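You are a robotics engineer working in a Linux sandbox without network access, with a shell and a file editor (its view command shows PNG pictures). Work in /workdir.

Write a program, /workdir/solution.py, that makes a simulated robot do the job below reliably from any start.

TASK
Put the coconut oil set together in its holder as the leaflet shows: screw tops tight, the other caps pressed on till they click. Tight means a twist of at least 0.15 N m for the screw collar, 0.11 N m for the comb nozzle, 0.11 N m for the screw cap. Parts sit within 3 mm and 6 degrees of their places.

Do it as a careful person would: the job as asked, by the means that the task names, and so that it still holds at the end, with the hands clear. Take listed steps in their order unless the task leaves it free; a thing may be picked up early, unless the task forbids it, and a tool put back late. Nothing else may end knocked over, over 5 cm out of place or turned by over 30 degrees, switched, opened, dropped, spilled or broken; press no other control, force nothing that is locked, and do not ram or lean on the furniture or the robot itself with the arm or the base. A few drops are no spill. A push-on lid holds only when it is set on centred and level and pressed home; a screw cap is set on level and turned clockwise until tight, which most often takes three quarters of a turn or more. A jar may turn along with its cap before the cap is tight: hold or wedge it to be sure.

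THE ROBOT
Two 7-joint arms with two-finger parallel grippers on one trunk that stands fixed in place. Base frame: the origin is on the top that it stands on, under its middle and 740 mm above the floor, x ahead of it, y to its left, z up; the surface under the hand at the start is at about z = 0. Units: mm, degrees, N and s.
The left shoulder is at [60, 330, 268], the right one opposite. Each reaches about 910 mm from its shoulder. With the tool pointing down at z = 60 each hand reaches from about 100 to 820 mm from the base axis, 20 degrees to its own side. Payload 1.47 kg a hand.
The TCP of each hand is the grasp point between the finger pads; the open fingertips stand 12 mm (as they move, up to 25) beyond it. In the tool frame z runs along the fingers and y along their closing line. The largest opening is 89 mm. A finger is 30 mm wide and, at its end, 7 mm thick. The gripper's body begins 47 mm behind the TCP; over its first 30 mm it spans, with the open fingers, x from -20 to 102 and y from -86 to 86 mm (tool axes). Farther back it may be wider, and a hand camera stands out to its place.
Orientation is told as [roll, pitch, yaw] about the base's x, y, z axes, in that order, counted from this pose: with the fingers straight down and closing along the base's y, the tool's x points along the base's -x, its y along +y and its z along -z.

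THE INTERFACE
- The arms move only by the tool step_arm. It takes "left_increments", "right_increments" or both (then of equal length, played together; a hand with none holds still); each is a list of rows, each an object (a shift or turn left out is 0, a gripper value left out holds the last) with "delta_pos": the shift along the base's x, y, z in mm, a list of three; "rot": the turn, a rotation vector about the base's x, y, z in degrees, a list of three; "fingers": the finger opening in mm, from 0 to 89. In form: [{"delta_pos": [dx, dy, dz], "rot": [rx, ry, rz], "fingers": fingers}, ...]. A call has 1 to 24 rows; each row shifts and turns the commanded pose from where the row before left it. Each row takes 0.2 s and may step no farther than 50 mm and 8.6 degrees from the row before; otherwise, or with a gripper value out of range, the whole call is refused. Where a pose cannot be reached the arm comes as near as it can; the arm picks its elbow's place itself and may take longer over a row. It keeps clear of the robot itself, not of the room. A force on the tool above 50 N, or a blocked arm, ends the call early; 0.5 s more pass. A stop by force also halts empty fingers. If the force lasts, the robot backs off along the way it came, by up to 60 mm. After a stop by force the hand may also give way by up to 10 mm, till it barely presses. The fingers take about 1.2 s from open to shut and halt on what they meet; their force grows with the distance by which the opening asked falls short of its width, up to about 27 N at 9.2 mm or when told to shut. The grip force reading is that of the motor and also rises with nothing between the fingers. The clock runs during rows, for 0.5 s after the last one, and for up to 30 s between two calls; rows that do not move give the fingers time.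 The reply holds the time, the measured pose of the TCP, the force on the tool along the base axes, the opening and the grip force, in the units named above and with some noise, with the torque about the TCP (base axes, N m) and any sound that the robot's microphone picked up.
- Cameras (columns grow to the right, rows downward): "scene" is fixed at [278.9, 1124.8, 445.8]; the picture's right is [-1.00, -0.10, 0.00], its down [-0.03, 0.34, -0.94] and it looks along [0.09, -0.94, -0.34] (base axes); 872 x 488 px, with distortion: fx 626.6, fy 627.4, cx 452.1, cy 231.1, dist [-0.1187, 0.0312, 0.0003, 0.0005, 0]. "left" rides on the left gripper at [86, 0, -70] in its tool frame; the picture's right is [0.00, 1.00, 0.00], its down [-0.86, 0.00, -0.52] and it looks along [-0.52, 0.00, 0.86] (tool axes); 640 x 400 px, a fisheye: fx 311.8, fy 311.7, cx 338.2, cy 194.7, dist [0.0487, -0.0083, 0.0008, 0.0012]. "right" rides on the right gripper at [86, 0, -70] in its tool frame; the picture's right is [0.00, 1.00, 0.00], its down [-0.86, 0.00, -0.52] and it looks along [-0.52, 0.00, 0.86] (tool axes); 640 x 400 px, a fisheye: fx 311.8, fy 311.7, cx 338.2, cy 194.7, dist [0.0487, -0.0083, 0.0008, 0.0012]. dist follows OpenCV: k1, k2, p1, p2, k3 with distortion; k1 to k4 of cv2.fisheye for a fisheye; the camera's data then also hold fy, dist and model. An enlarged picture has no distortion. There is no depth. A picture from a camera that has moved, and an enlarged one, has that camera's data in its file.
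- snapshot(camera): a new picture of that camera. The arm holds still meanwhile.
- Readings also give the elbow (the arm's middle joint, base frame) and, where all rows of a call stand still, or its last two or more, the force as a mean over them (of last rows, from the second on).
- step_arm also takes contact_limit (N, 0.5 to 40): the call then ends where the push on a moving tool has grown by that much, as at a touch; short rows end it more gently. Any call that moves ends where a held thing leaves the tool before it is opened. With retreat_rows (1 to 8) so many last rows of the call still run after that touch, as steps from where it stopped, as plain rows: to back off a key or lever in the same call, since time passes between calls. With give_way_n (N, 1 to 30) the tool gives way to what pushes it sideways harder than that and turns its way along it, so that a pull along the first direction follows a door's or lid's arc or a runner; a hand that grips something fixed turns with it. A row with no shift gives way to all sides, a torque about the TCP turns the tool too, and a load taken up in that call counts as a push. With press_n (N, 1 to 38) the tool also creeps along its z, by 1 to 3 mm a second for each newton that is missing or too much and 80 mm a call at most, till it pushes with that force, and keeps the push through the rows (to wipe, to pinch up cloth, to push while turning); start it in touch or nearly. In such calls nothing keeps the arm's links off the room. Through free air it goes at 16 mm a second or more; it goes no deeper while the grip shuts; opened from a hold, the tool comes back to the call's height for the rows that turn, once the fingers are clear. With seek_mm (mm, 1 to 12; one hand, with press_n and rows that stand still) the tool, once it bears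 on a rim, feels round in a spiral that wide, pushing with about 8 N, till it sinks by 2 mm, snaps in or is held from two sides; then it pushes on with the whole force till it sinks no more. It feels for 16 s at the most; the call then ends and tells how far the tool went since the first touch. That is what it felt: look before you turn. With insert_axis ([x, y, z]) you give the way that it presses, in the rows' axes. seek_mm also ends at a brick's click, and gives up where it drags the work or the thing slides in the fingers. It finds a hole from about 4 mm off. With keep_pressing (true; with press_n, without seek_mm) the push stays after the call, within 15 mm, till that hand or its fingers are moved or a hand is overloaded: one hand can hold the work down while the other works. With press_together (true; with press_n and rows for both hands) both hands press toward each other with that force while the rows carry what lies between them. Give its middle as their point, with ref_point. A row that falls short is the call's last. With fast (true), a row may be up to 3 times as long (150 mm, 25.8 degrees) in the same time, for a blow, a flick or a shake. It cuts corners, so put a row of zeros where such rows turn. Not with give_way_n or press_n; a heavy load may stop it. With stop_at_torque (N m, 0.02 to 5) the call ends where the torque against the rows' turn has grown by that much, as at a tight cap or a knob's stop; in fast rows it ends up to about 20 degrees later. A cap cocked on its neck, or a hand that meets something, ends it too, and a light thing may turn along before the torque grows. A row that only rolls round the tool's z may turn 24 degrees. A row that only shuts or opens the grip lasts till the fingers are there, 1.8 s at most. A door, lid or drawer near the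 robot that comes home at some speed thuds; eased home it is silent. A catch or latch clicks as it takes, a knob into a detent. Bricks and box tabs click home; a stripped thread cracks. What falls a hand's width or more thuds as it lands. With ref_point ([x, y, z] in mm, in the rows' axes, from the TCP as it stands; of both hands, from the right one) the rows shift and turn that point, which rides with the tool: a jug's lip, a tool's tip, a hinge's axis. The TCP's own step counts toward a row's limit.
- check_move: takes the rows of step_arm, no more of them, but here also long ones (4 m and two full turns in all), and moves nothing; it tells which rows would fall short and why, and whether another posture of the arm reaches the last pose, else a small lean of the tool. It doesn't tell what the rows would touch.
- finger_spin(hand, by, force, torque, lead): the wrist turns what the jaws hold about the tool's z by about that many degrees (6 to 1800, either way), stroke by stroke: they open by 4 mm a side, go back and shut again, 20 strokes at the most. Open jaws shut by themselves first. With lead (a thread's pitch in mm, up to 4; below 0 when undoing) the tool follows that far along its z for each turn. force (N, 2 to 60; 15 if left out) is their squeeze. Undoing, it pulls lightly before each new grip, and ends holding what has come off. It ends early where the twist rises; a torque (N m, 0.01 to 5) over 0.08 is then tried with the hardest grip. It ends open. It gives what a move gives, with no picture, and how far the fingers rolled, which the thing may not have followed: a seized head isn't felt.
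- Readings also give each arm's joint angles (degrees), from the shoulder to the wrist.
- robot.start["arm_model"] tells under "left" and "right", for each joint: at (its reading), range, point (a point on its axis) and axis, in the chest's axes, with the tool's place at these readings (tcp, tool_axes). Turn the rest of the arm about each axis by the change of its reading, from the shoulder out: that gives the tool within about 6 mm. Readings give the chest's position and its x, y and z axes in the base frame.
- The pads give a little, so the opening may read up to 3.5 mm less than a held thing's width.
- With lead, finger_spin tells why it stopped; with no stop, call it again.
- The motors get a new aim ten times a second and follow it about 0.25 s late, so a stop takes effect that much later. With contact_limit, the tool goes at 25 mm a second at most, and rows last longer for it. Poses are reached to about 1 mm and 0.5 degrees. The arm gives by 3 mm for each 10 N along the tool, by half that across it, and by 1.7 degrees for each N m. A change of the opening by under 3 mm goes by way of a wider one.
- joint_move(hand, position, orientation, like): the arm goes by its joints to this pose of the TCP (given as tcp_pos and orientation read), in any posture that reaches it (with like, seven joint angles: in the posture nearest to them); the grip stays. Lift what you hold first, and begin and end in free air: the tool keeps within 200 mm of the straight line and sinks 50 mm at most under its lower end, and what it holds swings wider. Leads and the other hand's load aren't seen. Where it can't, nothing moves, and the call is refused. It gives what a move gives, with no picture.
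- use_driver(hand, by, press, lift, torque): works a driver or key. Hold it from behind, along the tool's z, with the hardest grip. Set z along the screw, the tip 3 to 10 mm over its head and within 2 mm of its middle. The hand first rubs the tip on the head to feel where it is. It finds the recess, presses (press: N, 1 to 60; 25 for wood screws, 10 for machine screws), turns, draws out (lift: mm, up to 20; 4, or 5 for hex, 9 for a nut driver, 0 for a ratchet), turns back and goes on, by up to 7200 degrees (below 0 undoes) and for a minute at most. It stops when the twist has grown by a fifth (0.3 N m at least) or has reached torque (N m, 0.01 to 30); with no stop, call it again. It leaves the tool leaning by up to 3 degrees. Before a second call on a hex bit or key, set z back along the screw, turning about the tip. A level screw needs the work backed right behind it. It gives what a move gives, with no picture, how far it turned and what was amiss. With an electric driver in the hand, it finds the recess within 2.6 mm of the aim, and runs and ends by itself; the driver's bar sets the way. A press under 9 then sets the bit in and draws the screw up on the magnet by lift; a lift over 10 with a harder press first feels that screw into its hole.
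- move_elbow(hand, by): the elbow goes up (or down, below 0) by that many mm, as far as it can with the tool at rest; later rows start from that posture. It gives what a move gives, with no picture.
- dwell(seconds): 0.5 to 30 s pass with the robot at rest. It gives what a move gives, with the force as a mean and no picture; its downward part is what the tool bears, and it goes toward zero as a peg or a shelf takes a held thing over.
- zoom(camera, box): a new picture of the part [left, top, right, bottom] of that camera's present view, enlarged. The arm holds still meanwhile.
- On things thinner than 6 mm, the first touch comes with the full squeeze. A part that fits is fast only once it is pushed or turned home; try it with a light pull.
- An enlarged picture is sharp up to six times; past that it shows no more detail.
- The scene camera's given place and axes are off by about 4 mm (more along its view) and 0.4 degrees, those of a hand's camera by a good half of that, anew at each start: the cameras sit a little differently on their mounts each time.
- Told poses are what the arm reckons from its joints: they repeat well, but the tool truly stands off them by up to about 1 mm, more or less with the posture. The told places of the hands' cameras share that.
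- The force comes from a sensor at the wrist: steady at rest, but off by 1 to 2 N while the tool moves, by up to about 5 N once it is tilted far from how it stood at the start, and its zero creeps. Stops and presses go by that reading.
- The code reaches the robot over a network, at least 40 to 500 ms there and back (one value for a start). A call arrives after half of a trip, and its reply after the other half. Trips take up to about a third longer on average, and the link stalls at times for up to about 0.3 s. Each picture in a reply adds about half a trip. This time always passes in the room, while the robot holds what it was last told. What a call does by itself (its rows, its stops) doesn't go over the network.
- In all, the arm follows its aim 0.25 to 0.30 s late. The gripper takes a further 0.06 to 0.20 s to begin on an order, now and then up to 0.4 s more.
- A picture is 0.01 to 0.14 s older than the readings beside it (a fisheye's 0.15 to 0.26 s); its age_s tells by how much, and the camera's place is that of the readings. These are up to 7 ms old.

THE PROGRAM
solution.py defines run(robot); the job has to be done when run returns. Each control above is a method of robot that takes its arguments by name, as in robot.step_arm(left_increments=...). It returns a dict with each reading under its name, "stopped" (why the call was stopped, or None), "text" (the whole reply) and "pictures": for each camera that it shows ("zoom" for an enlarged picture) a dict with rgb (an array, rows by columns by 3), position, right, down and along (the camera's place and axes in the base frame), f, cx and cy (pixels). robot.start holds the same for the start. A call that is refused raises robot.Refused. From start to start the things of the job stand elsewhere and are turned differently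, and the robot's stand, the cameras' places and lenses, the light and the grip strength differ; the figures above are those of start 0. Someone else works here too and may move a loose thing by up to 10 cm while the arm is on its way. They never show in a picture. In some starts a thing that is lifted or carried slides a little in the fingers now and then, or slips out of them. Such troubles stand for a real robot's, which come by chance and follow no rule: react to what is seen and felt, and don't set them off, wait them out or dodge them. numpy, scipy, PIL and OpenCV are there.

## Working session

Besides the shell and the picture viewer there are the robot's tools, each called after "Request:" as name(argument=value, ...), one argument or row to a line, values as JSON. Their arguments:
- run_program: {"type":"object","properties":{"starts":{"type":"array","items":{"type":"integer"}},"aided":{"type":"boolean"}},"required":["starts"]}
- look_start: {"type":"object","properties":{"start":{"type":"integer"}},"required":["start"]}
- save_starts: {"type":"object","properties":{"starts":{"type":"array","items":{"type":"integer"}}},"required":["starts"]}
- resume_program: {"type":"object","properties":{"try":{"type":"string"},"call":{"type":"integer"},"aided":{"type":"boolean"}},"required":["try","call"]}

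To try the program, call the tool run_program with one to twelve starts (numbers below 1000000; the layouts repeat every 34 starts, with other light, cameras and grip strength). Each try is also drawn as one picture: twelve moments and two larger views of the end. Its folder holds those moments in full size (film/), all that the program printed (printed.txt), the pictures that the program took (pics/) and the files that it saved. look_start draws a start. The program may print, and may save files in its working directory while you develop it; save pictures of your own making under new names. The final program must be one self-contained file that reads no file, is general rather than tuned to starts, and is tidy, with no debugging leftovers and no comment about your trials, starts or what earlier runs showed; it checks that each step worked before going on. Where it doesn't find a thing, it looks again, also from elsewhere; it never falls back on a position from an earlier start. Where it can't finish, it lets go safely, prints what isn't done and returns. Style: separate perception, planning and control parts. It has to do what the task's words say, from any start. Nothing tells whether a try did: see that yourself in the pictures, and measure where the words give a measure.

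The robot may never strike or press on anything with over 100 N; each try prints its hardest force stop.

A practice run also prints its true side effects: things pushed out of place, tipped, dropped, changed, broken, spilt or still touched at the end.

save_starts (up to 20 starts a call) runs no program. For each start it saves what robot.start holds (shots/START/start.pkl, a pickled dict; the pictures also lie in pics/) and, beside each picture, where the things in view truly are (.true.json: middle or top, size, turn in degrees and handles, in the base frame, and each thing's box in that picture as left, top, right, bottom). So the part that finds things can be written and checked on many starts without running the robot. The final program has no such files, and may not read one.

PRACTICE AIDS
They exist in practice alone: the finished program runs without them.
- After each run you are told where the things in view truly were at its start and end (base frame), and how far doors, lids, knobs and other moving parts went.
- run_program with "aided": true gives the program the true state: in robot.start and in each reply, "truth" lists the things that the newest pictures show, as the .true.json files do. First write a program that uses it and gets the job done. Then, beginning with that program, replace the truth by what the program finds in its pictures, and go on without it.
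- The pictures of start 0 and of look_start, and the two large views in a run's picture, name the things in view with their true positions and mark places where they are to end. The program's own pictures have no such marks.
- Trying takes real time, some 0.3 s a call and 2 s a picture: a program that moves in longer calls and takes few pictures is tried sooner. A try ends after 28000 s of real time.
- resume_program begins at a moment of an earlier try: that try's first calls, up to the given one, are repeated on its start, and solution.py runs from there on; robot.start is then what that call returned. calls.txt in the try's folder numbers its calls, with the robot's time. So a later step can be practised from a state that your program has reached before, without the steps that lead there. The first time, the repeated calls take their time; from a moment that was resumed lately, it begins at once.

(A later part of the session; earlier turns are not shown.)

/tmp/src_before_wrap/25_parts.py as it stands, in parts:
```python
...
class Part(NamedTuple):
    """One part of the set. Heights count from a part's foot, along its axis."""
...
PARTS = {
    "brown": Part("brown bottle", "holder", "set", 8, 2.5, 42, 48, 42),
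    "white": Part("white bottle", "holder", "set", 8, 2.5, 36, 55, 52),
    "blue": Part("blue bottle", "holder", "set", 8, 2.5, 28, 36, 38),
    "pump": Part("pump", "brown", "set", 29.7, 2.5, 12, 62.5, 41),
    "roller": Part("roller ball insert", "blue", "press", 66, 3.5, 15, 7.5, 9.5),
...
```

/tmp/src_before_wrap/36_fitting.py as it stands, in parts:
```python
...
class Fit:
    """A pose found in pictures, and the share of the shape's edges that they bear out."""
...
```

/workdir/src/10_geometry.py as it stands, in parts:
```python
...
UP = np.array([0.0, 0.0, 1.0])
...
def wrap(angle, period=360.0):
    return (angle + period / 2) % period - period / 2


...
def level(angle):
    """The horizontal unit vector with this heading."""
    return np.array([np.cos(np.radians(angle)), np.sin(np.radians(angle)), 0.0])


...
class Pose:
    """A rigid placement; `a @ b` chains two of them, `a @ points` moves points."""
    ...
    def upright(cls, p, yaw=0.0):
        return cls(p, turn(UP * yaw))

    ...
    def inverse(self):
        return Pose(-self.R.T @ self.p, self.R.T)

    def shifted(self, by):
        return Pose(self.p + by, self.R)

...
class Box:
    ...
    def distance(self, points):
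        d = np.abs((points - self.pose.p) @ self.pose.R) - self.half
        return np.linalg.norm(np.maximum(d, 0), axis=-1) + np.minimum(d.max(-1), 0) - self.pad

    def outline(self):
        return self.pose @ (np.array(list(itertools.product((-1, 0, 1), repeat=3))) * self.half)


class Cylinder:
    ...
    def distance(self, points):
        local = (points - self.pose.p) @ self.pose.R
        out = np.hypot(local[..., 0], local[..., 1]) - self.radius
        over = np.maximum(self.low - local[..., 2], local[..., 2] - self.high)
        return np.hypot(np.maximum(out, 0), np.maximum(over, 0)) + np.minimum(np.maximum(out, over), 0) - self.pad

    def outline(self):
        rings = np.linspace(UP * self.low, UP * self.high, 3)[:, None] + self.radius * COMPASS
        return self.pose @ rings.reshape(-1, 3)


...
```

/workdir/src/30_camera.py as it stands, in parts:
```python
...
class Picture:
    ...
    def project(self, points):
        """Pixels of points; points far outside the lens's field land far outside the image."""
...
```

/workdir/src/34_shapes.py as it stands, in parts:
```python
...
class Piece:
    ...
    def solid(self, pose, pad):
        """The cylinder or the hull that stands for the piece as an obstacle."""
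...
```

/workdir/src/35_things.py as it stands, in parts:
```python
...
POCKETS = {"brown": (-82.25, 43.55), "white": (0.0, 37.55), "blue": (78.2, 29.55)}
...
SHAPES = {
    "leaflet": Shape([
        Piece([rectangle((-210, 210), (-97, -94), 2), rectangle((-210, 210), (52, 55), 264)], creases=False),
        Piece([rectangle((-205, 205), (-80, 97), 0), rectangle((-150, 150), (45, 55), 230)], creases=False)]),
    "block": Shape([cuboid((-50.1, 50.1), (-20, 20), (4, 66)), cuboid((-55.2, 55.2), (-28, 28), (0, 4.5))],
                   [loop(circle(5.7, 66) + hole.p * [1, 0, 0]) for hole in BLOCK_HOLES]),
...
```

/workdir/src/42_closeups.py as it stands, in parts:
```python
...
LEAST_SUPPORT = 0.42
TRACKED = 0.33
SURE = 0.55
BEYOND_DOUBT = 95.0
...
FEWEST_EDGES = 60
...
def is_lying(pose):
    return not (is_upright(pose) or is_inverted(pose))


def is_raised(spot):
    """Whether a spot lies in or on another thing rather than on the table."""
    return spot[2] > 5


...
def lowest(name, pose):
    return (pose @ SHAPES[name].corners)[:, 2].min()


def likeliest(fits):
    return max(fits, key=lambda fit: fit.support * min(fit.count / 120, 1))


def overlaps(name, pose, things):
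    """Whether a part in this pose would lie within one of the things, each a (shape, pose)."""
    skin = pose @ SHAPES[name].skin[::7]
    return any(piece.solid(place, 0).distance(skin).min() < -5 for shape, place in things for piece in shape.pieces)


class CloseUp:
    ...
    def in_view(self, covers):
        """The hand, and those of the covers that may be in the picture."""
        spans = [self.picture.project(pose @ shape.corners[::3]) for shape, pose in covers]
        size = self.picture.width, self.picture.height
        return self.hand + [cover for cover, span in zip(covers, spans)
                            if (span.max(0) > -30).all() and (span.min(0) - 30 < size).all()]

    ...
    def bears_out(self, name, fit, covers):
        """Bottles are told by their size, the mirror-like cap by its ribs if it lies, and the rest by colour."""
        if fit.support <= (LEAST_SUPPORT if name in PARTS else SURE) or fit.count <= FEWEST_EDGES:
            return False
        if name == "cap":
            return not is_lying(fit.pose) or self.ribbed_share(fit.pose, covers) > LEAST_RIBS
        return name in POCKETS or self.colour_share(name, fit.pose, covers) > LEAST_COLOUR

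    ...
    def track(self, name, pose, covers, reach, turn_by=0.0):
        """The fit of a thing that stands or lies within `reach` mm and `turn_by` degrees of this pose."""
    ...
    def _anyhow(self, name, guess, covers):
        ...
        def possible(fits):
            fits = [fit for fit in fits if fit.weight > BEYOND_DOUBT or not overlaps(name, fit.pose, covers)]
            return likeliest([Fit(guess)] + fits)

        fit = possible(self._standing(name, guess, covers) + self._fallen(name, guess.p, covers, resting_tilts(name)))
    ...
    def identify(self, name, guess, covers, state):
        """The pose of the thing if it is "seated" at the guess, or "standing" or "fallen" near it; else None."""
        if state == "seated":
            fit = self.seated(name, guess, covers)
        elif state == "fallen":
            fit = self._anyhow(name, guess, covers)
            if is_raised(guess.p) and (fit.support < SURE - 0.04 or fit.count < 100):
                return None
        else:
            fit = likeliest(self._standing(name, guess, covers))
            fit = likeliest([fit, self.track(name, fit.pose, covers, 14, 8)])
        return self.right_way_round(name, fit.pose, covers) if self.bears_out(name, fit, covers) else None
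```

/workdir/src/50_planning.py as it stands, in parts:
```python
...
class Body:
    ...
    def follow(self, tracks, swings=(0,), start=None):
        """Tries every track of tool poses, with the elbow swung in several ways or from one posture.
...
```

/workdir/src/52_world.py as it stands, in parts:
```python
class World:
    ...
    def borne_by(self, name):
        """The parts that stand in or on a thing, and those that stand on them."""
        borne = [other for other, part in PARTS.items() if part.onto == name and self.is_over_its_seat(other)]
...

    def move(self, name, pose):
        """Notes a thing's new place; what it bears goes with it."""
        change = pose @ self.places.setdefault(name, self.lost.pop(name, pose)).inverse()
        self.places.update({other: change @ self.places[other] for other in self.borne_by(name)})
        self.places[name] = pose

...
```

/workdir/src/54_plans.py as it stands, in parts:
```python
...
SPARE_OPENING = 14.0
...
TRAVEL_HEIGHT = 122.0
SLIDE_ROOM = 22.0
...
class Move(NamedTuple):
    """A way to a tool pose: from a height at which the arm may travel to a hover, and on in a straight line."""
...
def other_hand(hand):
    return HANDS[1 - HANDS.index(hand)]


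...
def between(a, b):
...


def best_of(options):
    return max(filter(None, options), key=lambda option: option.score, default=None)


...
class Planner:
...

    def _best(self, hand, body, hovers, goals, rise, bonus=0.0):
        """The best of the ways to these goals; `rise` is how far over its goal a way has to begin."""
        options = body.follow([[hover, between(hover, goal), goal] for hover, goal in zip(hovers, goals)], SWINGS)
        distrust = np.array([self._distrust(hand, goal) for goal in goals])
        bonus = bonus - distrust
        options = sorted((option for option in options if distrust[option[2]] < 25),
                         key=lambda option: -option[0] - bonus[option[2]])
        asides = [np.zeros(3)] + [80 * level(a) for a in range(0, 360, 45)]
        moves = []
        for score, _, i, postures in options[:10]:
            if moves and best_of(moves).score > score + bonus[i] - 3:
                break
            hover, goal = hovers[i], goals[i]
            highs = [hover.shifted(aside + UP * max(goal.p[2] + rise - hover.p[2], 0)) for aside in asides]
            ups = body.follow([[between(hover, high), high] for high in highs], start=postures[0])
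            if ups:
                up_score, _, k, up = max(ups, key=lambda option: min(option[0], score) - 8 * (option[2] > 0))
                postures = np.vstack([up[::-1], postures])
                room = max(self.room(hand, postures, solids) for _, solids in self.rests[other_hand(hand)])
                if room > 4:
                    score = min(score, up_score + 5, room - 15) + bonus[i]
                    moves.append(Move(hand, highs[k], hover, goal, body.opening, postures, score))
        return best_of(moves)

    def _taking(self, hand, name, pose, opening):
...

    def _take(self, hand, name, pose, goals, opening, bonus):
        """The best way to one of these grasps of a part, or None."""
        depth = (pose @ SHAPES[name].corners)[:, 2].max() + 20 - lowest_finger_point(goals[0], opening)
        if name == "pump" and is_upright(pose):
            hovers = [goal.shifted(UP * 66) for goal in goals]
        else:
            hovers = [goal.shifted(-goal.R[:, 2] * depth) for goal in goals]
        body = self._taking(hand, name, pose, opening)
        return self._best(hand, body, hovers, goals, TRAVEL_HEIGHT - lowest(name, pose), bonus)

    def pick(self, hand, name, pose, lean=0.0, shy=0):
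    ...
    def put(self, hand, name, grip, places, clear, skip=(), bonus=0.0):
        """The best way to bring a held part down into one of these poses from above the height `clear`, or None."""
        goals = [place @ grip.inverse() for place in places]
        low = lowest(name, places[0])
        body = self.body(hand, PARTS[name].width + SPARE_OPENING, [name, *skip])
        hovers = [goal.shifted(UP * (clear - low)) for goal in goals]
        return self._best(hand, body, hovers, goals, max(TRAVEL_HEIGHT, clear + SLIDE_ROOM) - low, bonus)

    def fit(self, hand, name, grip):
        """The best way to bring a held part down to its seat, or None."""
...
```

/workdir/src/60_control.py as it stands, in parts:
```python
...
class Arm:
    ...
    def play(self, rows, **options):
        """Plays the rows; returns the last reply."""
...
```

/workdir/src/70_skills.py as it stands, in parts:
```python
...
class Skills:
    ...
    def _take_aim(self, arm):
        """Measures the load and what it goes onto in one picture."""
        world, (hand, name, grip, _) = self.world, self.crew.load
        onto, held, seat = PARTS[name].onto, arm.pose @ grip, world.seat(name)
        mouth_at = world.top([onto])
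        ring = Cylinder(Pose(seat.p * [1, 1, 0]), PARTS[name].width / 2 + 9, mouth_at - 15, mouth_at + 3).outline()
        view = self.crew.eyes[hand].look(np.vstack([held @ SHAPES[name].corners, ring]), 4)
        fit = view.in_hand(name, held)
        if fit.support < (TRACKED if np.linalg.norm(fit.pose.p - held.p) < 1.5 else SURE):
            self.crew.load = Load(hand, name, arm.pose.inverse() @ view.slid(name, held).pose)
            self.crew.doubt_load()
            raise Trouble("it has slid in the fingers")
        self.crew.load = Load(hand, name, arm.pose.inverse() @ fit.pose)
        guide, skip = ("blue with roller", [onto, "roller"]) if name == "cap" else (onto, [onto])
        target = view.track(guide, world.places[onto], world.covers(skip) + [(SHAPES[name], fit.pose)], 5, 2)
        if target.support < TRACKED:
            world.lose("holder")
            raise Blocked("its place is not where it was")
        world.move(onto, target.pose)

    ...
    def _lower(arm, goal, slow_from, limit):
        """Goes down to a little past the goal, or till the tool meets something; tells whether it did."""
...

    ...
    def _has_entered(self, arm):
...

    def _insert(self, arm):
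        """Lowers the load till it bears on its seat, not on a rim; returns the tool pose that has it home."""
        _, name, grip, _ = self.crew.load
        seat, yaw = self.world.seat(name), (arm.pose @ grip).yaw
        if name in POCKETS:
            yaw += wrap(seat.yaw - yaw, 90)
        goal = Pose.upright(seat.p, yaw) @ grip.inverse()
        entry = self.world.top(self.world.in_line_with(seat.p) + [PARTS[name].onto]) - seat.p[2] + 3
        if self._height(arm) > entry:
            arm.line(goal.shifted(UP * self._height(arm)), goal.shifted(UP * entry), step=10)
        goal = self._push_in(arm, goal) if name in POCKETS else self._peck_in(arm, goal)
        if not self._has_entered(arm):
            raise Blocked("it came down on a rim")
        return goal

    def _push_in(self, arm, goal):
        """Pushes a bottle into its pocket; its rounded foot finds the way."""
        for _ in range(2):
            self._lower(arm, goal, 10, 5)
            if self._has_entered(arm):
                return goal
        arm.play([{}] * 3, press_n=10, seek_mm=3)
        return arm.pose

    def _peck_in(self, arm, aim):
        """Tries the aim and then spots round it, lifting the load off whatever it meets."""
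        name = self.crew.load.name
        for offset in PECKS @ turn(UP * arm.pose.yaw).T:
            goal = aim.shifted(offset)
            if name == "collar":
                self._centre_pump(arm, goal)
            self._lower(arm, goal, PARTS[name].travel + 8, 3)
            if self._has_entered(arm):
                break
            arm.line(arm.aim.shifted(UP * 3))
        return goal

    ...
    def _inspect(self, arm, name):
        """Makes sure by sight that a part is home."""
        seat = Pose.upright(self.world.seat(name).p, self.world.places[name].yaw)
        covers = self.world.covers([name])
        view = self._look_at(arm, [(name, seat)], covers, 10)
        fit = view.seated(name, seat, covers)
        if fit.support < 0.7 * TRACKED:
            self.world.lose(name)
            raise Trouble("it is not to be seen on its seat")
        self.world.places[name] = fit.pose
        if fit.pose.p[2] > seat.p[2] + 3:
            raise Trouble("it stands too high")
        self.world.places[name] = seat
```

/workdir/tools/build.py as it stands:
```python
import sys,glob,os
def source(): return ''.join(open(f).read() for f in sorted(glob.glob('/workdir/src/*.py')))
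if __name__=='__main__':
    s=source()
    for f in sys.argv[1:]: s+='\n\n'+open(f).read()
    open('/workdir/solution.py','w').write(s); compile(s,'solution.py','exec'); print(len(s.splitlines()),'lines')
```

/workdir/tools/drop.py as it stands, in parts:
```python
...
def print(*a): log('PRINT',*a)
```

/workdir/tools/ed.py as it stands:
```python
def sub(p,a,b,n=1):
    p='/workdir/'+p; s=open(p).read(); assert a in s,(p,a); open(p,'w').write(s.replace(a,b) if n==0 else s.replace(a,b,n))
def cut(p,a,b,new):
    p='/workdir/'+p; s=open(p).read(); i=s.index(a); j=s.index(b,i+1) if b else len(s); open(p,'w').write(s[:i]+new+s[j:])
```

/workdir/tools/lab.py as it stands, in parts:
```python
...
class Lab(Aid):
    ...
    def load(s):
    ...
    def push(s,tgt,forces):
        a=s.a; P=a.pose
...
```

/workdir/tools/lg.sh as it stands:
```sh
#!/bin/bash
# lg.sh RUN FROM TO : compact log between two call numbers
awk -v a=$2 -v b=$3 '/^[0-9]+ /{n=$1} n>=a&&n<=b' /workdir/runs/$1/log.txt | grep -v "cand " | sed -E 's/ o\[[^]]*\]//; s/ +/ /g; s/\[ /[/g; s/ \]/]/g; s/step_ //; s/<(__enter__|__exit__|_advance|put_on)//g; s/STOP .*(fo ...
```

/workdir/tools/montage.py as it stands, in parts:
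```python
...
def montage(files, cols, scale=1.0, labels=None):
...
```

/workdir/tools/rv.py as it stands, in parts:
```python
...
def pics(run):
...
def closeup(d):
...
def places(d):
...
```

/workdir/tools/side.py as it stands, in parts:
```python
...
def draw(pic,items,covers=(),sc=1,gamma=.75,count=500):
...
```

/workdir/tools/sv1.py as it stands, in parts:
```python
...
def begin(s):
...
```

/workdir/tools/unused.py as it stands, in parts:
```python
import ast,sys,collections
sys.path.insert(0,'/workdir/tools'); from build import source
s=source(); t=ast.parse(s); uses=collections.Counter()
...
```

```bash
cd /workdir && cp -r src /tmp/src_v1 && python3 - <<'E'
import sys; sys.path.insert(0,'/workdir/tools')
from ed import *
S='src/70_skills.py'
# 1: bottles are pecked in too
sub(S,'''        goal = self._push_in(arm, goal) if name in POCKETS else self._peck_in(arm, goal)
''','''        goal = self._peck_in(arm, goal)
''')
sub(S,'''    def _push_in(self, arm, goal):
        """Pushes a bottle into its pocket; its rounded foot finds the way."""
        for _ in range(2):
            self._lower(arm, goal, 10, 5)
            if self._has_entered(arm):
                return goal
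        arm.play([{}] * 3, press_n=10, seek_mm=3)
        return arm.pose

''','')
sub(S,'''        """Tries the aim and then spots round it, lifting the load off whatever it meets."""''',
'''        """Tries the aim and spots round it, lifting off what the load meets; a bottle's rounded foot needs a push."""''')
sub(S,"self._lower(arm, goal, PARTS[name].travel + 8, 3)","self._lower(arm, goal, PARTS[name].travel + 8, 8 if name in POCKETS else 3)")
for n in('brown','white','blue'):
    sub('src/25_parts.py',f'Part("{n} bottle", "holder", "set", 8, 2.5,',f'Part("{n} bottle", "holder", "set", 8, 5.0,')
# 2: a faint sight of the target is enough where it was expected
sub(S,'''        if fit.support < (TRACKED if np.linalg.norm(fit.pose.p - held.p) < 1.5 else SURE):''','''        if fit.support < (TRACKED if agree(fit.pose, held) else SURE):''')
sub(S,'''        if target.support < TRACKED:
''','''        if target.support < (FAINT if agree(target.pose, world.places[onto]) else TRACKED):
''')
sub(S,"if fit.support < 0.7 * TRACKED:","if fit.support < FAINT:")
C='src/42_closeups.py'
sub(C,"TRACKED = 0.33\n","FAINT = 0.23\nTRACKED = 0.33\n")
sub(C,'''def is_raised(spot):''','''def agree(one, other):
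    return np.linalg.norm(one.p - other.p) < 1.5


def is_raised(spot):''')
# 5: nothing stands inside another thing
sub(C,'''def overlaps(name, pose, things):
    """Whether a part in this pose would lie within one of the things, each a (shape, pose)."""
    skin = pose @ SHAPES[name].skin[::7]
    return any(piece.solid(place, 0).distance(skin).min() < -5 for shape, place in things for piece in shape.pieces)
''','''def is_possible(name, fit, things):
    """Whether a part's fit is beyond doubt, or at least does not lie within one of the things, each a (shape, pose)."""
    skin = fit.pose @ SHAPES[name].skin[::7]
    return fit.weight > BEYOND_DOUBT or all(piece.solid(place, 0).distance(skin).min() > -5
                                            for shape, place in things for piece in shape.pieces)
''')
sub(C,'''            fits = [fit for fit in fits if fit.weight > BEYOND_DOUBT or not overlaps(name, fit.pose, covers)]
            return likeliest([Fit(guess)] + fits)
''','''            return likeliest([Fit(guess)] + [fit for fit in fits if is_possible(name, fit, covers)])
''')
sub(C,'''            fit = likeliest([fit, self.track(name, fit.pose, covers, 14, 8)])
        return''','''            fit = likeliest([fit, self.track(name, fit.pose, covers, 14, 8)])
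            if not (is_raised(guess.p) or is_possible(name, fit, covers)):
                return None
        return''')
# 3: a filled holder looks the same end for end
sub('src/52_world.py','''        """Notes a thing's new place; what it bears goes with it."""
        change = pose @ self.places.setdefault(name, self.lost.pop(name, pose)).inverse()
        self.places.update({other: change @ self.places[other] for other in self.borne_by(name)})
''','''        """Notes a thing's new place; what it bears goes with it. With bottles in it, the holder's ends look alike."""
        old = self.places.setdefault(name, self.lost.pop(name, pose))
        borne = self.borne_by(name)
        if name == "holder" and borne:
            pose = Pose.upright(pose.p, old.yaw + wrap(pose.yaw - old.yaw, 180))
        self.places.update({other: pose @ old.inverse() @ self.places[other] for other in borne})
''')
# 4: the load has to clear the things on a sloping way
P='src/54_plans.py'
sub(P,'''    def _best(self, hand, body, hovers, goals, rise, bonus=0.0):
        """The best of the ways to these goals; `rise` is how far over its goal a way has to begin."""
''','''    def _best(self, hand, body, hovers, goals, loads, height, bonus):
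        """The best of the ways to these goals, where the load's skin is at `loads`; it is to come from `height`."""
''')
sub(P,'''        asides = [np.zeros(3)] + [80 * level(a) for a in range(0, 360, 45)]
        moves = []
''','''        moves = []
''')
sub(P,'''            hover, goal = hovers[i], goals[i]
            highs = [hover.shifted(aside + UP * max(goal.p[2] + rise - hover.p[2], 0)) for aside in asides]
            ups = body.follow([[between(hover, high), high] for high in highs], start=postures[0])
            if ups:
                up_score, _, k, up = max(ups, key=lambda option: min(option[0], score) - 8 * (option[2] > 0))
                postures = np.vstack([up[::-1], postures])
                room = max(self.room(hand, postures, solids) for _, solids in self.rests[other_hand(hand)])
                if room > 4:
                    score = min(score, up_score + 5, room - 15) + bonus[i]
                    moves.append(Move(hand, highs[k], hover, goal, body.opening, postures, score))
        return best_of(moves)
''','''            load = loads[i] + hovers[i].p - goals[i].p
            up_score, high, up = way_up(body, hovers[i], postures[0], load, max(height - load[:, 2].min(), 0), score)
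            if high:
                postures = np.vstack([up[::-1], postures])
                room = max(self.room(hand, postures, solids) for _, solids in self.rests[other_hand(hand)])
                if room > 4:
                    score = min(score, up_score + 5, room - 15) + bonus[i]
                    moves.append(Move(hand, high, hovers[i], goals[i], body.opening, postures, score))
        return best_of(moves)
''')
sub(P,'''def best_of(options):''','''def way_up(body, hover, q, load, rise, enough):
    """The score, end and postures of the best way up from a hover: straight, or aslant if the load has room."""
    ways = [UP * rise] + [UP * rise + 80 * level(a) for a in range(0, 360, 45)]
    options = body.follow([[hover.shifted(way / 2), hover.shifted(way)] for way in ways], start=q)
    for score, _, k, postures in sorted(options, key=lambda option: 8 * (option[2] > 0) - min(option[0], enough)):
        swept = np.linspace(load + ways[k] / 8, load + ways[k], 8)
        if k == 0 or all(solid.distance(swept).min() > 6 for solid in body.solids):
            return score, hover.shifted(ways[k]), postures
    return None, None, None


def best_of(options):''')
sub(P,'''        body = self._taking(hand, name, pose, opening)
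        return self._best(hand, body, hovers, goals, TRAVEL_HEIGHT - lowest(name, pose), bonus)
''','''        body, loads = self._taking(hand, name, pose, opening), [pose @ SHAPES[name].skin[::11]] * len(goals)
        return self._best(hand, body, hovers, goals, loads, TRAVEL_HEIGHT, bonus)
''')
sub(P,'''        low = lowest(name, places[0])
        body = self.body(hand, PARTS[name].width + SPARE_OPENING, [name, *skip])
        hovers = [goal.shifted(UP * (clear - low)) for goal in goals]
        return self._best(hand, body, hovers, goals, max(TRAVEL_HEIGHT, clear + SLIDE_ROOM) - low, bonus)
''','''        hovers = [goal.shifted(UP * (clear - lowest(name, places[0]))) for goal in goals]
        body = self.body(hand, PARTS[name].width + SPARE_OPENING, [name, *skip])
        loads = [place @ SHAPES[name].skin[::11] for place in places]
        return self._best(hand, body, hovers, goals, loads, max(TRAVEL_HEIGHT, clear + SLIDE_ROOM), bonus)
''')
E
grep -n "overlaps\|between(" src/* tools/*.py | cut -c1-150; awk 'length>120{print FILENAME": "FNR}' src/*; python3 - <<'E'
import sys; sys.path.insert(0,'/workdir/tools')
from rv import *
for n in PARTS:
    s=SHAPES[n].skin[::11]; print(n,len(s),s[:,2].min().round(2),end='; ')
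D=pics('036_start44'); d=D[16]; v=closeup(d); P=places(d)
cov=[(SHAPES[n],p) for n,p in P.items()]
print(v.identify('cap',Pose([344,44,0]),cov,'standing'))
E
```

```text
src/54_plans.py:146:def between(a, b):
src/54_plans.py:224:        options = body.follow([[hover, between(hover, goal), goal] for hover, goal in zip(hovers, goals)], SWINGS)
src/54_plans.py:266:        return bool(body.follow([[move.hover, between(move.hover, move.goal), move.goal]], start=move.postures[2]))
brown 416 0.08; white 416 0.08; blue 416 0.08; pump 747 0.0; roller 668 0.0; cap 472 0.0; collar 393 0.0; nozzle 560 0.0; tip 472 0.0; button 472 0.0; hood 472 0.0; <dev.Pose object at 0x7ff29bfb6390>
```

```bash
cd /workdir && python3 - <<'E'
import sys; sys.path.insert(0,'/workdir/tools')
from rv import *
D=pics('036_start44'); d=D[16]; v=closeup(d); P=places(d)
cov=[(SHAPES[n],p) for n,p in P.items()]
pose=v.identify('cap',Pose([344,44,0]),cov,'standing'); print(pose.p, v.picture.pose.p, P['leaflet'].inverse()@pose.p, P['leaflet'].inverse()@v.picture.pose.p)
f=v.track('cap',pose,cov,2); print(f.support,f.count,f.weight)
iv=v.in_view(cov); print(len(iv), any(s is SHAPES['leaflet'] for s,_ in iv))
sp=v.picture.project(P['leaflet']@SHAPES['leaflet'].corners[::3]); print(sp)
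print(len(SHAPES['cap'].outline(pose,v.picture,cov)[0]))
im=draw(v.picture,[(SHAPES['cap'],pose)],v.hand+cov,count=150)
cv2.imwrite('view/b.png',montage([im],1,0.8,['16']))
E
cat src/36_fitting*
```

```text
[344.61  44.46   0.  ] [265.81 401.51 409.07] [183.44 -85.66  -0.  ] [  49.53 -425.9   409.07]
0.6030419182120548 78 31.43726962054027
6 True
[[ 300.33  301.28]
 [ 304.57  296.58]
 [ 588.51 1605.96]
 [ 777.72 1075.86]
 [-521.9   985.31]
 [-510.11  969.55]]
78


# ======================================================================================
# Perception: fitting a shape to the edges in pictures
# ======================================================================================

class Fit:
    """A pose found in pictures, and the share of the shape's edges that they bear out."""

    def __init__(self, pose, support=0.0, count=0):
        self.pose, self.support, self.count = pose, support, count

    @property
    def weight(self):
        """How many edges speak for the pose, less a little for those that do not."""
        return (self.support - 0.2) * self.count


class Fitter:
    """Fits one shape; `views` pairs each picture with the (shape, pose) of what may cover it.

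    A change of pose has six numbers: a shift in mm and a turn in degrees about the shape's middle,
    both in `axes`. `slack` tells how large each of them may be; 0 fixes it.
    """

    def __init__(self, shape, views, axes=np.eye(3)):
        self.shape, self.views, self.axes = shape, views, axes

    def changed(self, pose, change):
        return pose.turned(self.axes @ change[3:], pose @ self.shape.middle).shifted(self.axes @ change[:3])

    def edges(self, pose, count):
        """For each view: the picture, the points on the edges, their pixels and the normals there."""
        for picture, covers in self.views:
            points, along = self.shape.outline(pose, picture, covers, count)
            if len(points):
                pixels = picture.project(pose @ points)
                tangent = unit(picture.project(pose @ (points + 0.1 * along)) - pixels)
                yield picture, pose @ points, pixels, tangent[:, ::-1] * [1, -1]

    def search(self, pose, slack, step, keep=3):
        """The best few rough fits on a grid whose steps move the shape by about `step` mm."""
        middle = pose @ self.shape.middle
        arm = np.linalg.norm(self.shape.corners - self.shape.middle, axis=1).mean()
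        steps = np.r_[[step] * 3, [np.degrees(step / arm)] * 3]
        grid = np.stack(np.meshgrid(*[np.arange(-n, n + 1) * s for n, s in zip(np.round(slack / steps), steps)],
                                    indexing="ij"), -1)
        changes = grid.reshape(-1, 6)
        rotations = turn(changes[:, 3:] @ self.axes.T).astype(np.float32)
        centres = (middle + changes[:, :3] @ self.axes.T).astype(np.float32)
        score, count = np.zeros(len(changes)), 0
        for picture, points, _, normals in self.edges(pose, 130):
            blur = step * picture.focus[0] / np.linalg.norm(middle - picture.pose.p)
            moved = (points - middle).astype(np.float32) @ rotations.transpose(0, 2, 1) + centres[:, None]
            score += picture.edginess(picture.project(moved), normals, blur).sum(1)
            count += len(points)
        score = score.reshape(grid.shape[:-1])
        peaks = np.flatnonzero(score == ndimage.maximum_filter(score, 3))
        peaks = peaks[np.argsort(-score.ravel()[peaks])][:keep]
        return [Fit(self.changed(pose, changes[i]), score.ravel()[i] / max(count, 1), count) for i in peaks]

    def refine(self, pose, slack, reach, prior=None):
        """Draws the shape onto the edges that lie within about `reach` mm."""
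        free, prior = np.asarray(slack) > 0, prior or pose
        weights = 1 / np.asarray(slack, float)[free]
        support = count = 0
        for share in (1, 1, 0.6, 0.4, 0.25, 0.15, 0.1):
            middle = pose @ self.shape.middle
            spent = np.r_[(middle - prior @ self.shape.middle) @ self.axes, turn_vector(pose.R @ prior.R.T) @ self.axes]
            rows, misses, support, count = [np.diag(weights)], [-spent[free] * weights], 0, 0
            for picture, points, pixels, normals in self.edges(pose, 300):
                scale = picture.focus[0] / np.linalg.norm(middle - picture.pose.p)
                width = max(share * reach * scale, 1.2)
                offsets, strength = picture.edges_near(pixels, normals, width)
                pull = np.stack([((picture.project(points + 0.05 * axis) - pixels) * normals).sum(1) / 0.05
                                 for axis in self.axes.T], 1)
                J = np.c_[pull, np.radians(np.cross((points - middle) @ self.axes, pull))][:, free]
                trust = np.sqrt(strength) / (1 + (offsets / width) ** 2) / (2 * width)
                rows.append(J * trust[:, None])
                misses.append(offsets * trust)
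                support += (strength * np.exp(-(offsets / max(0.2 * scale, 1.2)) ** 2 / 2)).sum()
                count += len(points)
            change = np.zeros(6)
            change[free] = np.linalg.lstsq(np.vstack(rows), np.concatenate(misses), rcond=None)[0]
            pose = self.changed(pose, change)
        return Fit(pose, support / max(count, 1), count)

    def find(self, pose, span, step, slack=None, keep=3):
        """Searches within `span` of the pose, refines what it finds and keeps what explains the most edges."""
        span = np.array(span, float)
        slack = span if slack is None else np.array(slack, float)
        fits = [self.refine(rough.pose, slack, 1.2 * step, pose) for rough in self.search(pose, span, step, keep)]
        return max(fits, key=lambda fit: fit.weight)
```

```bash
cd /workdir && cp /tmp/src_v1/42_closeups.py src/42_closeups.py && python3 - <<'E'
import sys; sys.path.insert(0,'/workdir/tools')
from ed import *
C='src/42_closeups.py'
sub(C,"TRACKED = 0.33\n","FAINT = 0.23\nTRACKED = 0.33\n")
sub(C,'''def is_raised(spot):''','''def agree(one, other):
    return np.linalg.norm(one.p - other.p) < 1.5


def is_raised(spot):''')
sub(C,'''        if fit.support <= (LEAST_SUPPORT if name in PARTS else SURE) or fit.count <= FEWEST_EDGES:
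''','''        fewest = FEWEST_EDGES if is_raised(fit.pose.p) or is_lying(fit.pose) else 2 * FEWEST_EDGES
        if fit.support <= (LEAST_SUPPORT if name in PARTS else SURE) or fit.count <= fewest:
''')
E
grep -h "bears .*True" runs/02[4-9]*/log.txt runs/03*/log.txt | sed -E 's/\[ +/[/g; s/ +/ /g' | awk '{split($6,a,"/"); if ($10<20 && $2!="pump" && (!($2 in m) || a[2]<m[$2])) m[$2]=a[2]} END{for(k in m) printf "%s %d; ",k,m[k]}'; echo; python3 - <<'E'
import sys; sys.path.insert(0,'/workdir/tools')
from rv import *
D=pics('036_start44'); d=D[16]; v=closeup(d); P=places(d)
cov=[(SHAPES[n],p) for n,p in P.items()]
print(v.identify('cap',Pose([344,44,0]),cov,'standing'))
E
awk 'length>120{print FILENAME": "FNR}' src/*; python3 tools/build.py >/dev/null; python3 tools/unused.py; time tools/both.sh tools/fake.py
```

```text
cap 78; block 201; brown 214; tip 300; white 195; roller 169; holder 197; hood 300; button 200; nozzle 164; blue 263; collar 244; 
None
default only box_round most
default only candidates most
default only _least enough
default only _detours count
default only search rounds
lines 2741 >120: 0 >130 0 max 120
0 moves 30 7s
1 moves 48 11s
2 moves 33 10s
3 moves 37 11s
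5 moves 40 13s
6 moves 45 12s
7 moves 46 14s
8 moves 31 9s
9 moves 33 9s
10 roller-pick-l:7/1s moves 44 11s
11 moves 43 9s
12 moves 30 8s
13 moves 52 12s
14 moves 25 5s
15 cap-put-l:10/5s moves 83 30s
16 moves 46 12s
17 moves 48 13s
18 moves 34 11s
19 moves 40 12s
20 moves 33 9s
21 moves 36 12s
22 moves 65 19s
23 moves 44 11s
24 moves 30 8s
25 button-put-l:5/3s moves 63 19s
26 moves 39 9s
27 button-pick-l:7/2s hood-pick-l:7/2s moves 77 26s
28 blue-put-l:3/7s moves 34 17s
29 moves 39 10s
30 moves 50 12s
31 moves 27 8s
32 moves 41 8s
33 moves 53 14s
real	3m37.784s
user	6m37.755s
sys	0m0.702s
```

```bash
cd /workdir && python3 tools/build.py tools/dbg.py && python3 -c "import ast;ast.parse(open('solution.py').read())"
```

```text
2825 lines
```

Request:
run_program(
  starts=[41,45,48,49,50,51,52,53],
  aided=true,
)

```text
start 41: the program ran to its end; ended at 654 s after 392 calls; force stops 0; side effects: none; picture: runs/037_start41/film.png
truly, at the start (base frame, mm): marble bottle holder middle [314.0, 294.0, 16.0], turned 133.0 degrees; brown square bottle middle [450.0, 139.0, 44.0], turned -173.0 degrees; white square bottle middle [722.0, 401.0, 49.0], turned 115.0 degrees; blue square bottle middle [326.0, 451.0, 36.0], turned -60.0 degrees; pump middle [231.0, 40.0, 50.0], turned -135.0 degrees; screw collar middle [-20.0, 96.0, 10.0], turned -171.0 degrees; pump button middle [370.0, 102.0, 8.0], turned 137.0 degrees; pump hood middle [302.0, 150.0, 17.0], turned 164.0 degrees; comb nozzle middle [540.0, 254.0, 36.0], turned 129.0 degrees; tip cap middle [496.0, 197.0, 8.0], turned -85.0 degrees; roller ball insert middle [239.0, 167.0, 10.0], turned 137.0 degrees; screw cap middle [183.0, 201.0, 15.0], turned 37.0 degrees; leaflet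 middle [621.0, 81.0, 133.0], turned -137.0 degrees
truly, at the end (base frame, mm): marble bottle holder middle [314.0, 295.0, 16.0], turned 133.0 degrees; brown square bottle middle [370.0, 235.0, 52.0], turned 133.0 degrees; white square bottle middle [314.0, 295.0, 57.0], turned 42.0 degrees; blue square bottle middle [260.0, 351.0, 44.0], turned -138.0 degrees; pump middle [369.0, 236.0, 79.0], turned -111.0 degrees; screw collar middle [370.0, 235.0, 95.0], turned -46.0 degrees; pump button middle [369.0, 236.0, 122.0], turned 150.0 degrees; pump hood middle [370.0, 235.0, 117.0], turned 150.0 degrees; comb nozzle middle [311.0, 297.0, 131.0], turned 146.0 degrees; tip cap middle [314.0, 295.0, 165.0], turned -55.0 degrees; roller ball insert middle [260.0, 351.0, 84.0], turned -32.0 degrees; screw cap middle [260.0, 351.0, 83.0], turned 179.0 degrees; leaflet middle [621.0, 81.0, 133.0], turned -137.0 degrees
screw collar: the right hand fell short of its aim
The set is put together.

start 45: the program ran to its end; ended at 870 s after 458 calls; force stops 0; side effects: none; picture: runs/037_start45/film.png
truly, at the start (base frame, mm): marble bottle holder middle [361.0, 361.0, 16.0], turned -54.0 degrees; brown square bottle middle [302.0, 234.0, 44.0], turned -80.0 degrees; white square bottle middle [523.0, 372.0, 49.0], turned 84.0 degrees; blue square bottle middle [477.0, 425.0, 36.0], turned -96.0 degrees; pump middle [231.0, 40.0, 50.0], turned -135.0 degrees; screw collar middle [436.0, 126.0, 10.0], turned -37.0 degrees; pump button middle [278.0, -10.0, 8.0], turned 84.0 degrees; pump hood middle [138.0, 207.0, 17.0], turned -15.0 degrees; comb nozzle middle [297.0, 126.0, 36.0], turned -83.0 degrees; tip cap middle [683.0, 367.0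, 8.0], turned 175.0 degrees; roller ball insert middle [195.0, 243.0, 10.0], turned 93.0 degrees; screw cap middle [86.0, 87.0, 15.0], turned -145.0 degrees; leaflet middle [539.0, -20.0, 133.0], turned -140.0 degrees
truly, at the end (base frame, mm): marble bottle holder middle [361.0, 361.0, 16.0], turned -54.0 degrees; brown square bottle middle [312.0, 427.0, 52.0], turned -54.0 degrees; white square bottle middle [362.0, 361.0, 57.0], turned 35.0 degrees; blue square bottle middle [408.0, 298.0, 44.0], turned -145.0 degrees; pump middle [312.0, 427.0, 79.0], turned -61.0 degrees; screw collar middle [312.0, 427.0, 95.0], turned 128.0 degrees; pump button middle [312.0, 427.0, 122.0], turned 120.0 degrees; pump hood middle [312.0, 427.0, 117.0], turned 138.0 degrees; comb nozzle middle [358.0, 362.0, 131.0], turned 166.0 degrees; tip cap middle [362.0, 361.0, 165.0], turned 178.0 degrees; roller ball insert middle [408.0, 298.0, 84.0], turned 144.0 degrees; screw cap middle [408.0, 298.0, 83.0], turned -11.0 degrees; leaflet middle [539.0, -20.0, 133.0], turned -140.0 degrees
pump hood: it came down on a rim
pump hood: it came down on a rim
The set is put together.

start 48: the program ran to its end; ended at 503 s after 297 calls; force stops 0; side effects: none; picture: runs/037_start48/film.png
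truly, at the start (base frame, mm): marble bottle holder middle [321.0, -446.0, 16.0], turned 108.0 degrees; brown square bottle middle [492.0, -255.0, 44.0], turned 90.0 degrees; white square bottle middle [302.0, -43.0, 49.0], turned 60.0 degrees; blue square bottle middle [281.0, 35.0, 36.0], turned -1.0 degrees; pump middle [526.0, -335.0, 50.0], turned -45.0 degrees; screw collar middle [453.0, -143.0, 10.0], turned -32.0 degrees; pump button middle [290.0, -202.0, 8.0], turned -38.0 degrees; pump hood middle [496.0, -607.0, 17.0], turned 150.0 degrees; comb nozzle middle [217.0, -16.0, 36.0], turned 131.0 degrees; tip cap middle [342.0, -131.0, 8.0], turned -40.0 degrees; roller ball insert middle [281.0, -108.0, 10.0], turned -87.0 degrees; screw cap middle [489.0, -428.0, 15.0], turned -112.0 degrees; leaflet middle [626.0, -98.0, 133.0], turned -47.0 degrees
truly, at the end (base frame, mm): marble bottle holder middle [321.0, -446.0, 16.0], turned 108.0 degrees; brown square bottle middle [347.0, -524.0, 52.0], turned -73.0 degrees; white square bottle middle [321.0, -446.0, 57.0], turned -73.0 degrees; blue square bottle middle [298.0, -372.0, 44.0], turned -163.0 degrees; pump middle [347.0, -524.0, 79.0], turned -81.0 degrees; screw collar middle [347.0, -524.0, 95.0], turned 63.0 degrees; pump button middle [347.0, -524.0, 122.0], turned -96.0 degrees; pump hood middle [347.0, -524.0, 117.0], turned 149.0 degrees; comb nozzle middle [319.0, -443.0, 131.0], turned 118.0 degrees; tip cap middle [321.0, -446.0, 165.0], turned -97.0 degrees; roller ball insert middle [298.0, -372.0, 84.0], turned -146.0 degrees; screw cap middle [298.0, -372.0, 83.0], turned 9.0 degrees
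The set is put together.

start 49: the simulator could not run this start; take another

start 50: the program ran to its end; ended at 658 s after 376 calls; force stops 0; side effects: none; picture: runs/037_start50/film.png
truly, at the start (base frame, mm): marble bottle holder middle [395.0, 258.0, 16.0], turned -137.0 degrees; brown square bottle middle [433.0, 142.0, 44.0], turned -67.0 degrees; white square bottle middle [208.0, 331.0, 49.0], turned -38.0 degrees; blue square bottle middle [534.0, 271.0, 36.0], turned 23.0 degrees; pump middle [160.0, -31.0, 50.0], turned -135.0 degrees; screw collar middle [-49.0, 112.0, 10.0], turned -133.0 degrees; pump button middle [163.0, -200.0, 8.0], turned 103.0 degrees; pump hood middle [164.0, 144.0, 17.0], turned 32.0 degrees; comb nozzle middle [295.0, 124.0, 36.0], turned 0.0 degrees; tip cap middle [322.0, 347.0, 8.0], turned -111.0 degrees; roller ball insert middle [274.0, -68.0, 10.0], turned -167.0 degrees; screw cap middle [354.0, 28.0, 15.0], turned 10.0 degrees; leaflet middle [525.0, -20.0, 133.0], turned -130.0 degrees
truly, at the end (base frame, mm): marble bottle holder middle [395.0, 258.0, 16.0], turned -137.0 degrees; brown square bottle middle [456.0, 314.0, 52.0], turned -47.0 degrees; white square bottle middle [395.0, 258.0, 57.0], turned 42.0 degrees; blue square bottle middle [338.0, 205.0, 44.0], turned 131.0 degrees; screw collar middle [456.0, 314.0, 95.0], turned 8.0 degrees; pump hood middle [456.0, 314.0, 117.0], turned 55.0 degrees; comb nozzle middle [392.0, 256.0, 131.0], turned -152.0 degrees; tip cap middle [395.0, 258.0, 165.0], turned -140.0 degrees; roller ball insert middle [338.0, 205.0, 84.0], turned -157.0 degrees; screw cap middle [338.0, 205.0, 83.0], turned 169.0 degrees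; leaflet middle [525.0, -20.0, 133.0], turned -130.0 degrees
comb nozzle: it has slid in the fingers
The set is put together.

start 51: the simulator could not run this start; take another

start 52: the program ran to its end; ended at 584 s after 343 calls; force stops 0; side effects: none; picture: runs/037_start52/film.png
truly, at the start (base frame, mm): marble bottle holder middle [290.0, -334.0, 16.0], turned 52.0 degrees; brown square bottle middle [142.0, -1.0, 44.0], turned -168.0 degrees; blue square bottle middle [327.0, -140.0, 36.0], turned -142.0 degrees; pump middle [526.0, -335.0, 50.0], turned -45.0 degrees; screw collar middle [445.0, -341.0, 10.0], turned -172.0 degrees; pump button middle [433.0, -233.0, 8.0], turned 103.0 degrees; pump hood middle [530.0, -212.0, 17.0], turned 106.0 degrees; comb nozzle middle [172.0, -186.0, 36.0], turned -152.0 degrees; tip cap middle [379.0, -199.0, 8.0], turned 83.0 degrees; roller ball insert middle [388.0, -504.0, 10.0], turned -99.0 degrees; screw cap middle [319.0, -474.0, 15.0], turned -60.0 degrees; leaflet middle [572.0, -13.0, 133.0], turned -50.0 degrees
truly, at the end (base frame, mm): marble bottle holder middle [290.0, -334.0, 16.0], turned 51.0 degrees; brown square bottle middle [239.0, -398.0, 52.0], turned 141.0 degrees; white square bottle middle [290.0, -334.0, 57.0], turned 141.0 degrees; blue square bottle middle [339.0, -273.0, 44.0], turned -130.0 degrees; pump middle [239.0, -398.0, 79.0], turned -103.0 degrees; screw collar middle [239.0, -398.0, 95.0], turned -42.0 degrees; pump button middle [239.0, -398.0, 122.0], turned 65.0 degrees; pump hood middle [239.0, -398.0, 117.0], turned 102.0 degrees; comb nozzle middle [289.0, -337.0, 131.0], turned -114.0 degrees; tip cap middle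 [290.0, -334.0, 165.0], turned 29.0 degrees; screw cap middle [339.0, -273.0, 83.0], turned 128.0 degrees; leaflet middle [572.0, -13.0, 133.0], turned -50.0 degrees
roller ball insert: it is not where it was
The set is put together.

start 53: the program ran to its end; ended at 638 s after 356 calls; force stops 0; side effects: none; picture: runs/037_start53/film.png
truly, at the start (base frame, mm): marble bottle holder middle [325.0, -240.0, 16.0], turned -45.0 degrees; brown square bottle middle [375.0, -155.0, 44.0], turned 148.0 degrees; white square bottle middle [132.0, 133.0, 49.0], turned 1.0 degrees; blue square bottle middle [283.0, 16.0, 36.0], turned -115.0 degrees; pump middle [526.0, -335.0, 50.0], turned -45.0 degrees; screw collar middle [232.0, -389.0, 10.0], turned 140.0 degrees; pump button middle [431.0, -113.0, 8.0], turned 96.0 degrees; pump hood middle [523.0, -559.0, 17.0], turned -30.0 degrees; comb nozzle middle [116.0, -11.0, 36.0], turned -115.0 degrees; tip cap middle [171.0, -70.0, 8.0], turned 90.0 degrees; roller ball insert middle [444.0, -416.0, 10.0], turned -122.0 degrees; screw cap middle [451.0, -218.0, 15.0], turned -50.0 degrees; leaflet middle [569.0, -42.0, 133.0], turned -40.0 degrees
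truly, at the end (base frame, mm): marble bottle holder middle [325.0, -240.0, 16.0], turned -45.0 degrees; brown square bottle middle [267.0, -183.0, 52.0], turned 135.0 degrees; white square bottle middle [325.0, -240.0, 57.0], turned -46.0 degrees; blue square bottle middle [380.0, -296.0, 44.0], turned -137.0 degrees; pump middle [267.0, -183.0, 79.0], turned -21.0 degrees; screw collar middle [267.0, -183.0, 95.0], turned -42.0 degrees; pump hood middle [267.0, -183.0, 117.0], turned 10.0 degrees; comb nozzle middle [324.0, -244.0, 131.0], turned -107.0 degrees; tip cap middle [325.0, -240.0, 165.0], turned 47.0 degrees; roller ball insert middle [380.0, -296.0, 84.0], turned -108.0 degrees; screw cap middle [380.0, -296.0, 83.0], turned 83.0 degrees; leaflet middle [569.0, -42.0, 133.0], turned -40.0 degrees
comb nozzle: its comb is in the way of the fingers
The set is put together.
```

```bash
cd /workdir && grep -n "hood" runs/037_start45/log.txt | grep -v cand | cut -c1-170 | tail -22; n=$(grep -B1 "fit hood in_hand" runs/037_start45/log.txt | head -1 | cut -d' ' -f1); W=150 tools/lg.sh 037_start45 $n 460 | grep "_lower<_peck\|pic" | sed 's/STOP.*//; s/_lower<_peck_in<_insert//; s/ Mz.* w / /'
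```

```text
60:   bears hood identify<_examine<search True sup 0.89/300 col 0.78 tilt 0 at[137.6 206.5   0. ] true[-0.4 -0.5  0. ]
421:   fit hood track<_aim_at<_grip sup 0.92/300 d[-0.5  0.5  0. ] r[0. 0. 0.] true[-0.9  0.   0. ]
439:   fit hood track<_aim_at<_grip sup 0.87/300 d[-0.1 -0.   0. ] r[0. 0. 0.] true[ 0.4 -0.8  0. ]
447:   fit hood in_hand<_take_aim<fit sup 0.72/212 d[-0.1 -0.   0. ] r[0. 0. 0.] true[ 0.4 -0.4 -0.3]
448:   fit hood in_hand<_take_aim<fit sup 0.92/215 d[-0.8  0.  -0.7] r[0. 0. 0.] true[-0.2 -0.3 -1. ]
484:PRINT pump hood: it came down on a rim
494:   fit hood track<_aim_at<_grip sup 0.92/300 d[1.1 0.  0. ] r[0. 0. 0.] true[ 0.1 -0.9  0. ]
501:   fit hood in_hand<_take_aim<fit sup 0.62/211 d[-0.6  0.1  0. ] r[0. 0. 0.] true[ 0.1  0.2 -0.1]
502:   fit hood in_hand<_take_aim<fit sup 0.85/215 d[-1.3  0.1 -1.1] r[0. 0. 0.] true[-0.6  0.2 -1.2]
538:PRINT pump hood: it came down on a rim
549:   fit hood track<_aim_at<_grip sup 0.86/300 d[ 0.9 -0.2  0. ] r[0. 0. 0.] true[ 0.2 -0.3  0. ]
556:   fit hood in_hand<_take_aim<fit sup 0.54/218 d[-0.2 -0.   0. ] r[0. 0. 0.] true[0.2 0.6 0.8]
557:   fit hood in_hand<_take_aim<fit sup 0.88/222 d[-0.9 -0.  -1.1] r[0. 0. 0.] true[-0.5  0.6 -0.3]
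570:   fit hood seated<_inspect<_bring_home sup 0.84/300 d[1.5 0.8 1.5] r[0. 0. 0.] true[ 1.7 -0.2  1.5]
346 0s zoom l look<_take_aim<fit pic64
348 666s l  p[314.1 426.3 143.2] F[-0.1 0.1 0.8] 25.9 miss[0.8 -0.4 4.9] 
350 670s l  p[312.9 427.4 143.2] F[0. 0.3 0.4] 25.9 miss[-0.6 0.4 4.9] 
352 673s l  p[313.6 426.3 143.2] F[-0.5 0.1 0.6] 25.9 miss[0.3 -0.4 4.9] 
354 676s l  p[314.3 426.8 143.] F[-0.7 0.1 0.5] 25.9 miss[0.7 -0.2 4.7] 
356 680s l  p[311.8 426.8 143.2] F[-0.4 -0.3 0.7] 25.9 miss[-1.2 -0.1 4.9] 
358 683s l  p[314.3 426.5 143.1] F[0.1 0.4 0.6] 25.9 miss[1. -0.2 4.8] 
360 686s l  p[312.9 427.8 143.1] F[0.1 0. 0.4] 25.9 miss[-0.6 0.8 4.8] 
362 689s l  p[313. 426. 142.9] F[-0.1 0.5 -0.1] 25.9 miss[-0.3 -0.7 4.6] 
364 693s l  p[315.3 427.1 143.4] F[0.4 0.1 0.] 25.9 miss[1.8 0.1 5.1] 
366 696s l  p[311.5 427.5 143.1] F[-0.2 0. 0.3] 25.9 miss[-1.8 0.8 4.8] 
368 699s l  p[313.8 425.4 143.1] F[-0.1 0.2 0.5] 25.9 miss[0.3 -1.6 4.8] 
370 703s l  p[313.8 428.5 143.2] F[0. 0.3 0.7] 25.9 miss[0.5 1.8 4.9] 
372 706s l  p[311.3 425.3 143.] F[0.1 0.2 0.7] 25.9 miss[-2. -1.4 4.7] 
374 710s l  p[315.8 426.9 143.1] F[-0.2 -0.1 0.8] 25.9 miss[2.3 -0.1 4.8] 
376 713s l  p[312.2 428. 143.3] F[-0.1 0.4 0.2] 25.9 miss[-1.3 1. 5.] 
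378 716s l  p[313. 425. 143.2] F[-0.1 -0.5 0.6] 25.9 miss[-0.3 -1.7 4.9] 
389 0s zoom l look<_look_at<_aim_at pic65
395 0s zoom l look<_take_aim<fit pic66
397 759s l  p[314. 425.9 142.8] F[0.2 -0.2 1.] 25.9 miss[0.4 -0.1 4.6] 
399 763s l  p[313.5 426.8 142.7] F[-0.1 0. 0.6] 25.9 miss[0.1 1.1 4.5] 
401 766s l  p[313.1 425.3 142.8] F[-0.3 0.2 0.4] 25.9 miss[-0.5 -0.7 4.6] 
403 769s l  p[314.7 425.7 142.7] F[-0.1 0.4 0.1] 25.9 miss[1.1 -0.3 4.5] 
405 773s l  p[312.3 426.3 142.9] F[0.3 -0.4 0.1] 25.9 miss[-1.1 0.6 4.7] 
407 776s l  p[314.6 425.4 142.9] F[-0.2 -0.2 0.5] 25.9 miss[0.7 -0.4 4.7] 
409 779s l  p[313.1 426.7 143.1] F[-0.2 -0.3 0.8] 25.9 miss[-0.3 1. 4.9] 
411 783s l  p[312.5 425.1 142.6] F[0.1 -0.3 0.5] 25.9 miss[-1.1 -0.9 4.4] 
413 786s l  p[315.6 425.8 142.8] F[-0.5 -0.2 0.7] 25.9 miss[2. -0.2 4.6] 
415 789s l  p[312.4 427. 142.7] F[-0.2 0. 0.4] 25.9 miss[-1. 1.3 4.5] 
417 793s l  p[313.7 424.5 142.7] F[-0.2 0. 0.1] 25.9 miss[0.1 -1.5 4.5] 
419 796s l  p[314.4 427. 142.9] F[0.1 0. 0.4] 25.9 miss[1. 1.3 4.7] 
421 799s l  p[312. 425.5 142.8] F[0. 0.2 0.4] 25.9 miss[-1.6 -0.5 4.6] 
423 803s l  p[315.1 424.9 143.] F[-0.4 -0.2 0.6] 25.9 miss[1.5 -1.1 4.8] 
425 806s l  p[312.7 427.6 143.1] F[-0.3 0.1 0.6] 25.9 miss[-0.7 1.9 4.9] 
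427 809s l  p[312.6 424.5 142.9] F[-0.1 -0.4 0.3] 25.9 miss[-1. -1.5 4.7] 
439 0s zoom l look<_look_at<_aim_at pic67
445 0s zoom l look<_take_aim<fit pic68
447 853s l  p[313.8 428.5 143.2] F[0. -0.1 0.5] 26.3 miss[0.4 0.4 5.1] 
449 857s l  p[313.3 427.6 138.4] F[0.1 -0.2 0.8] 26.3 miss[-0.1 -0.5 0.3] 
456 0s zoom l look<_look_at<_inspect pic69
END calls 458 pics 69 cpu 34 real 772 MB 288
```

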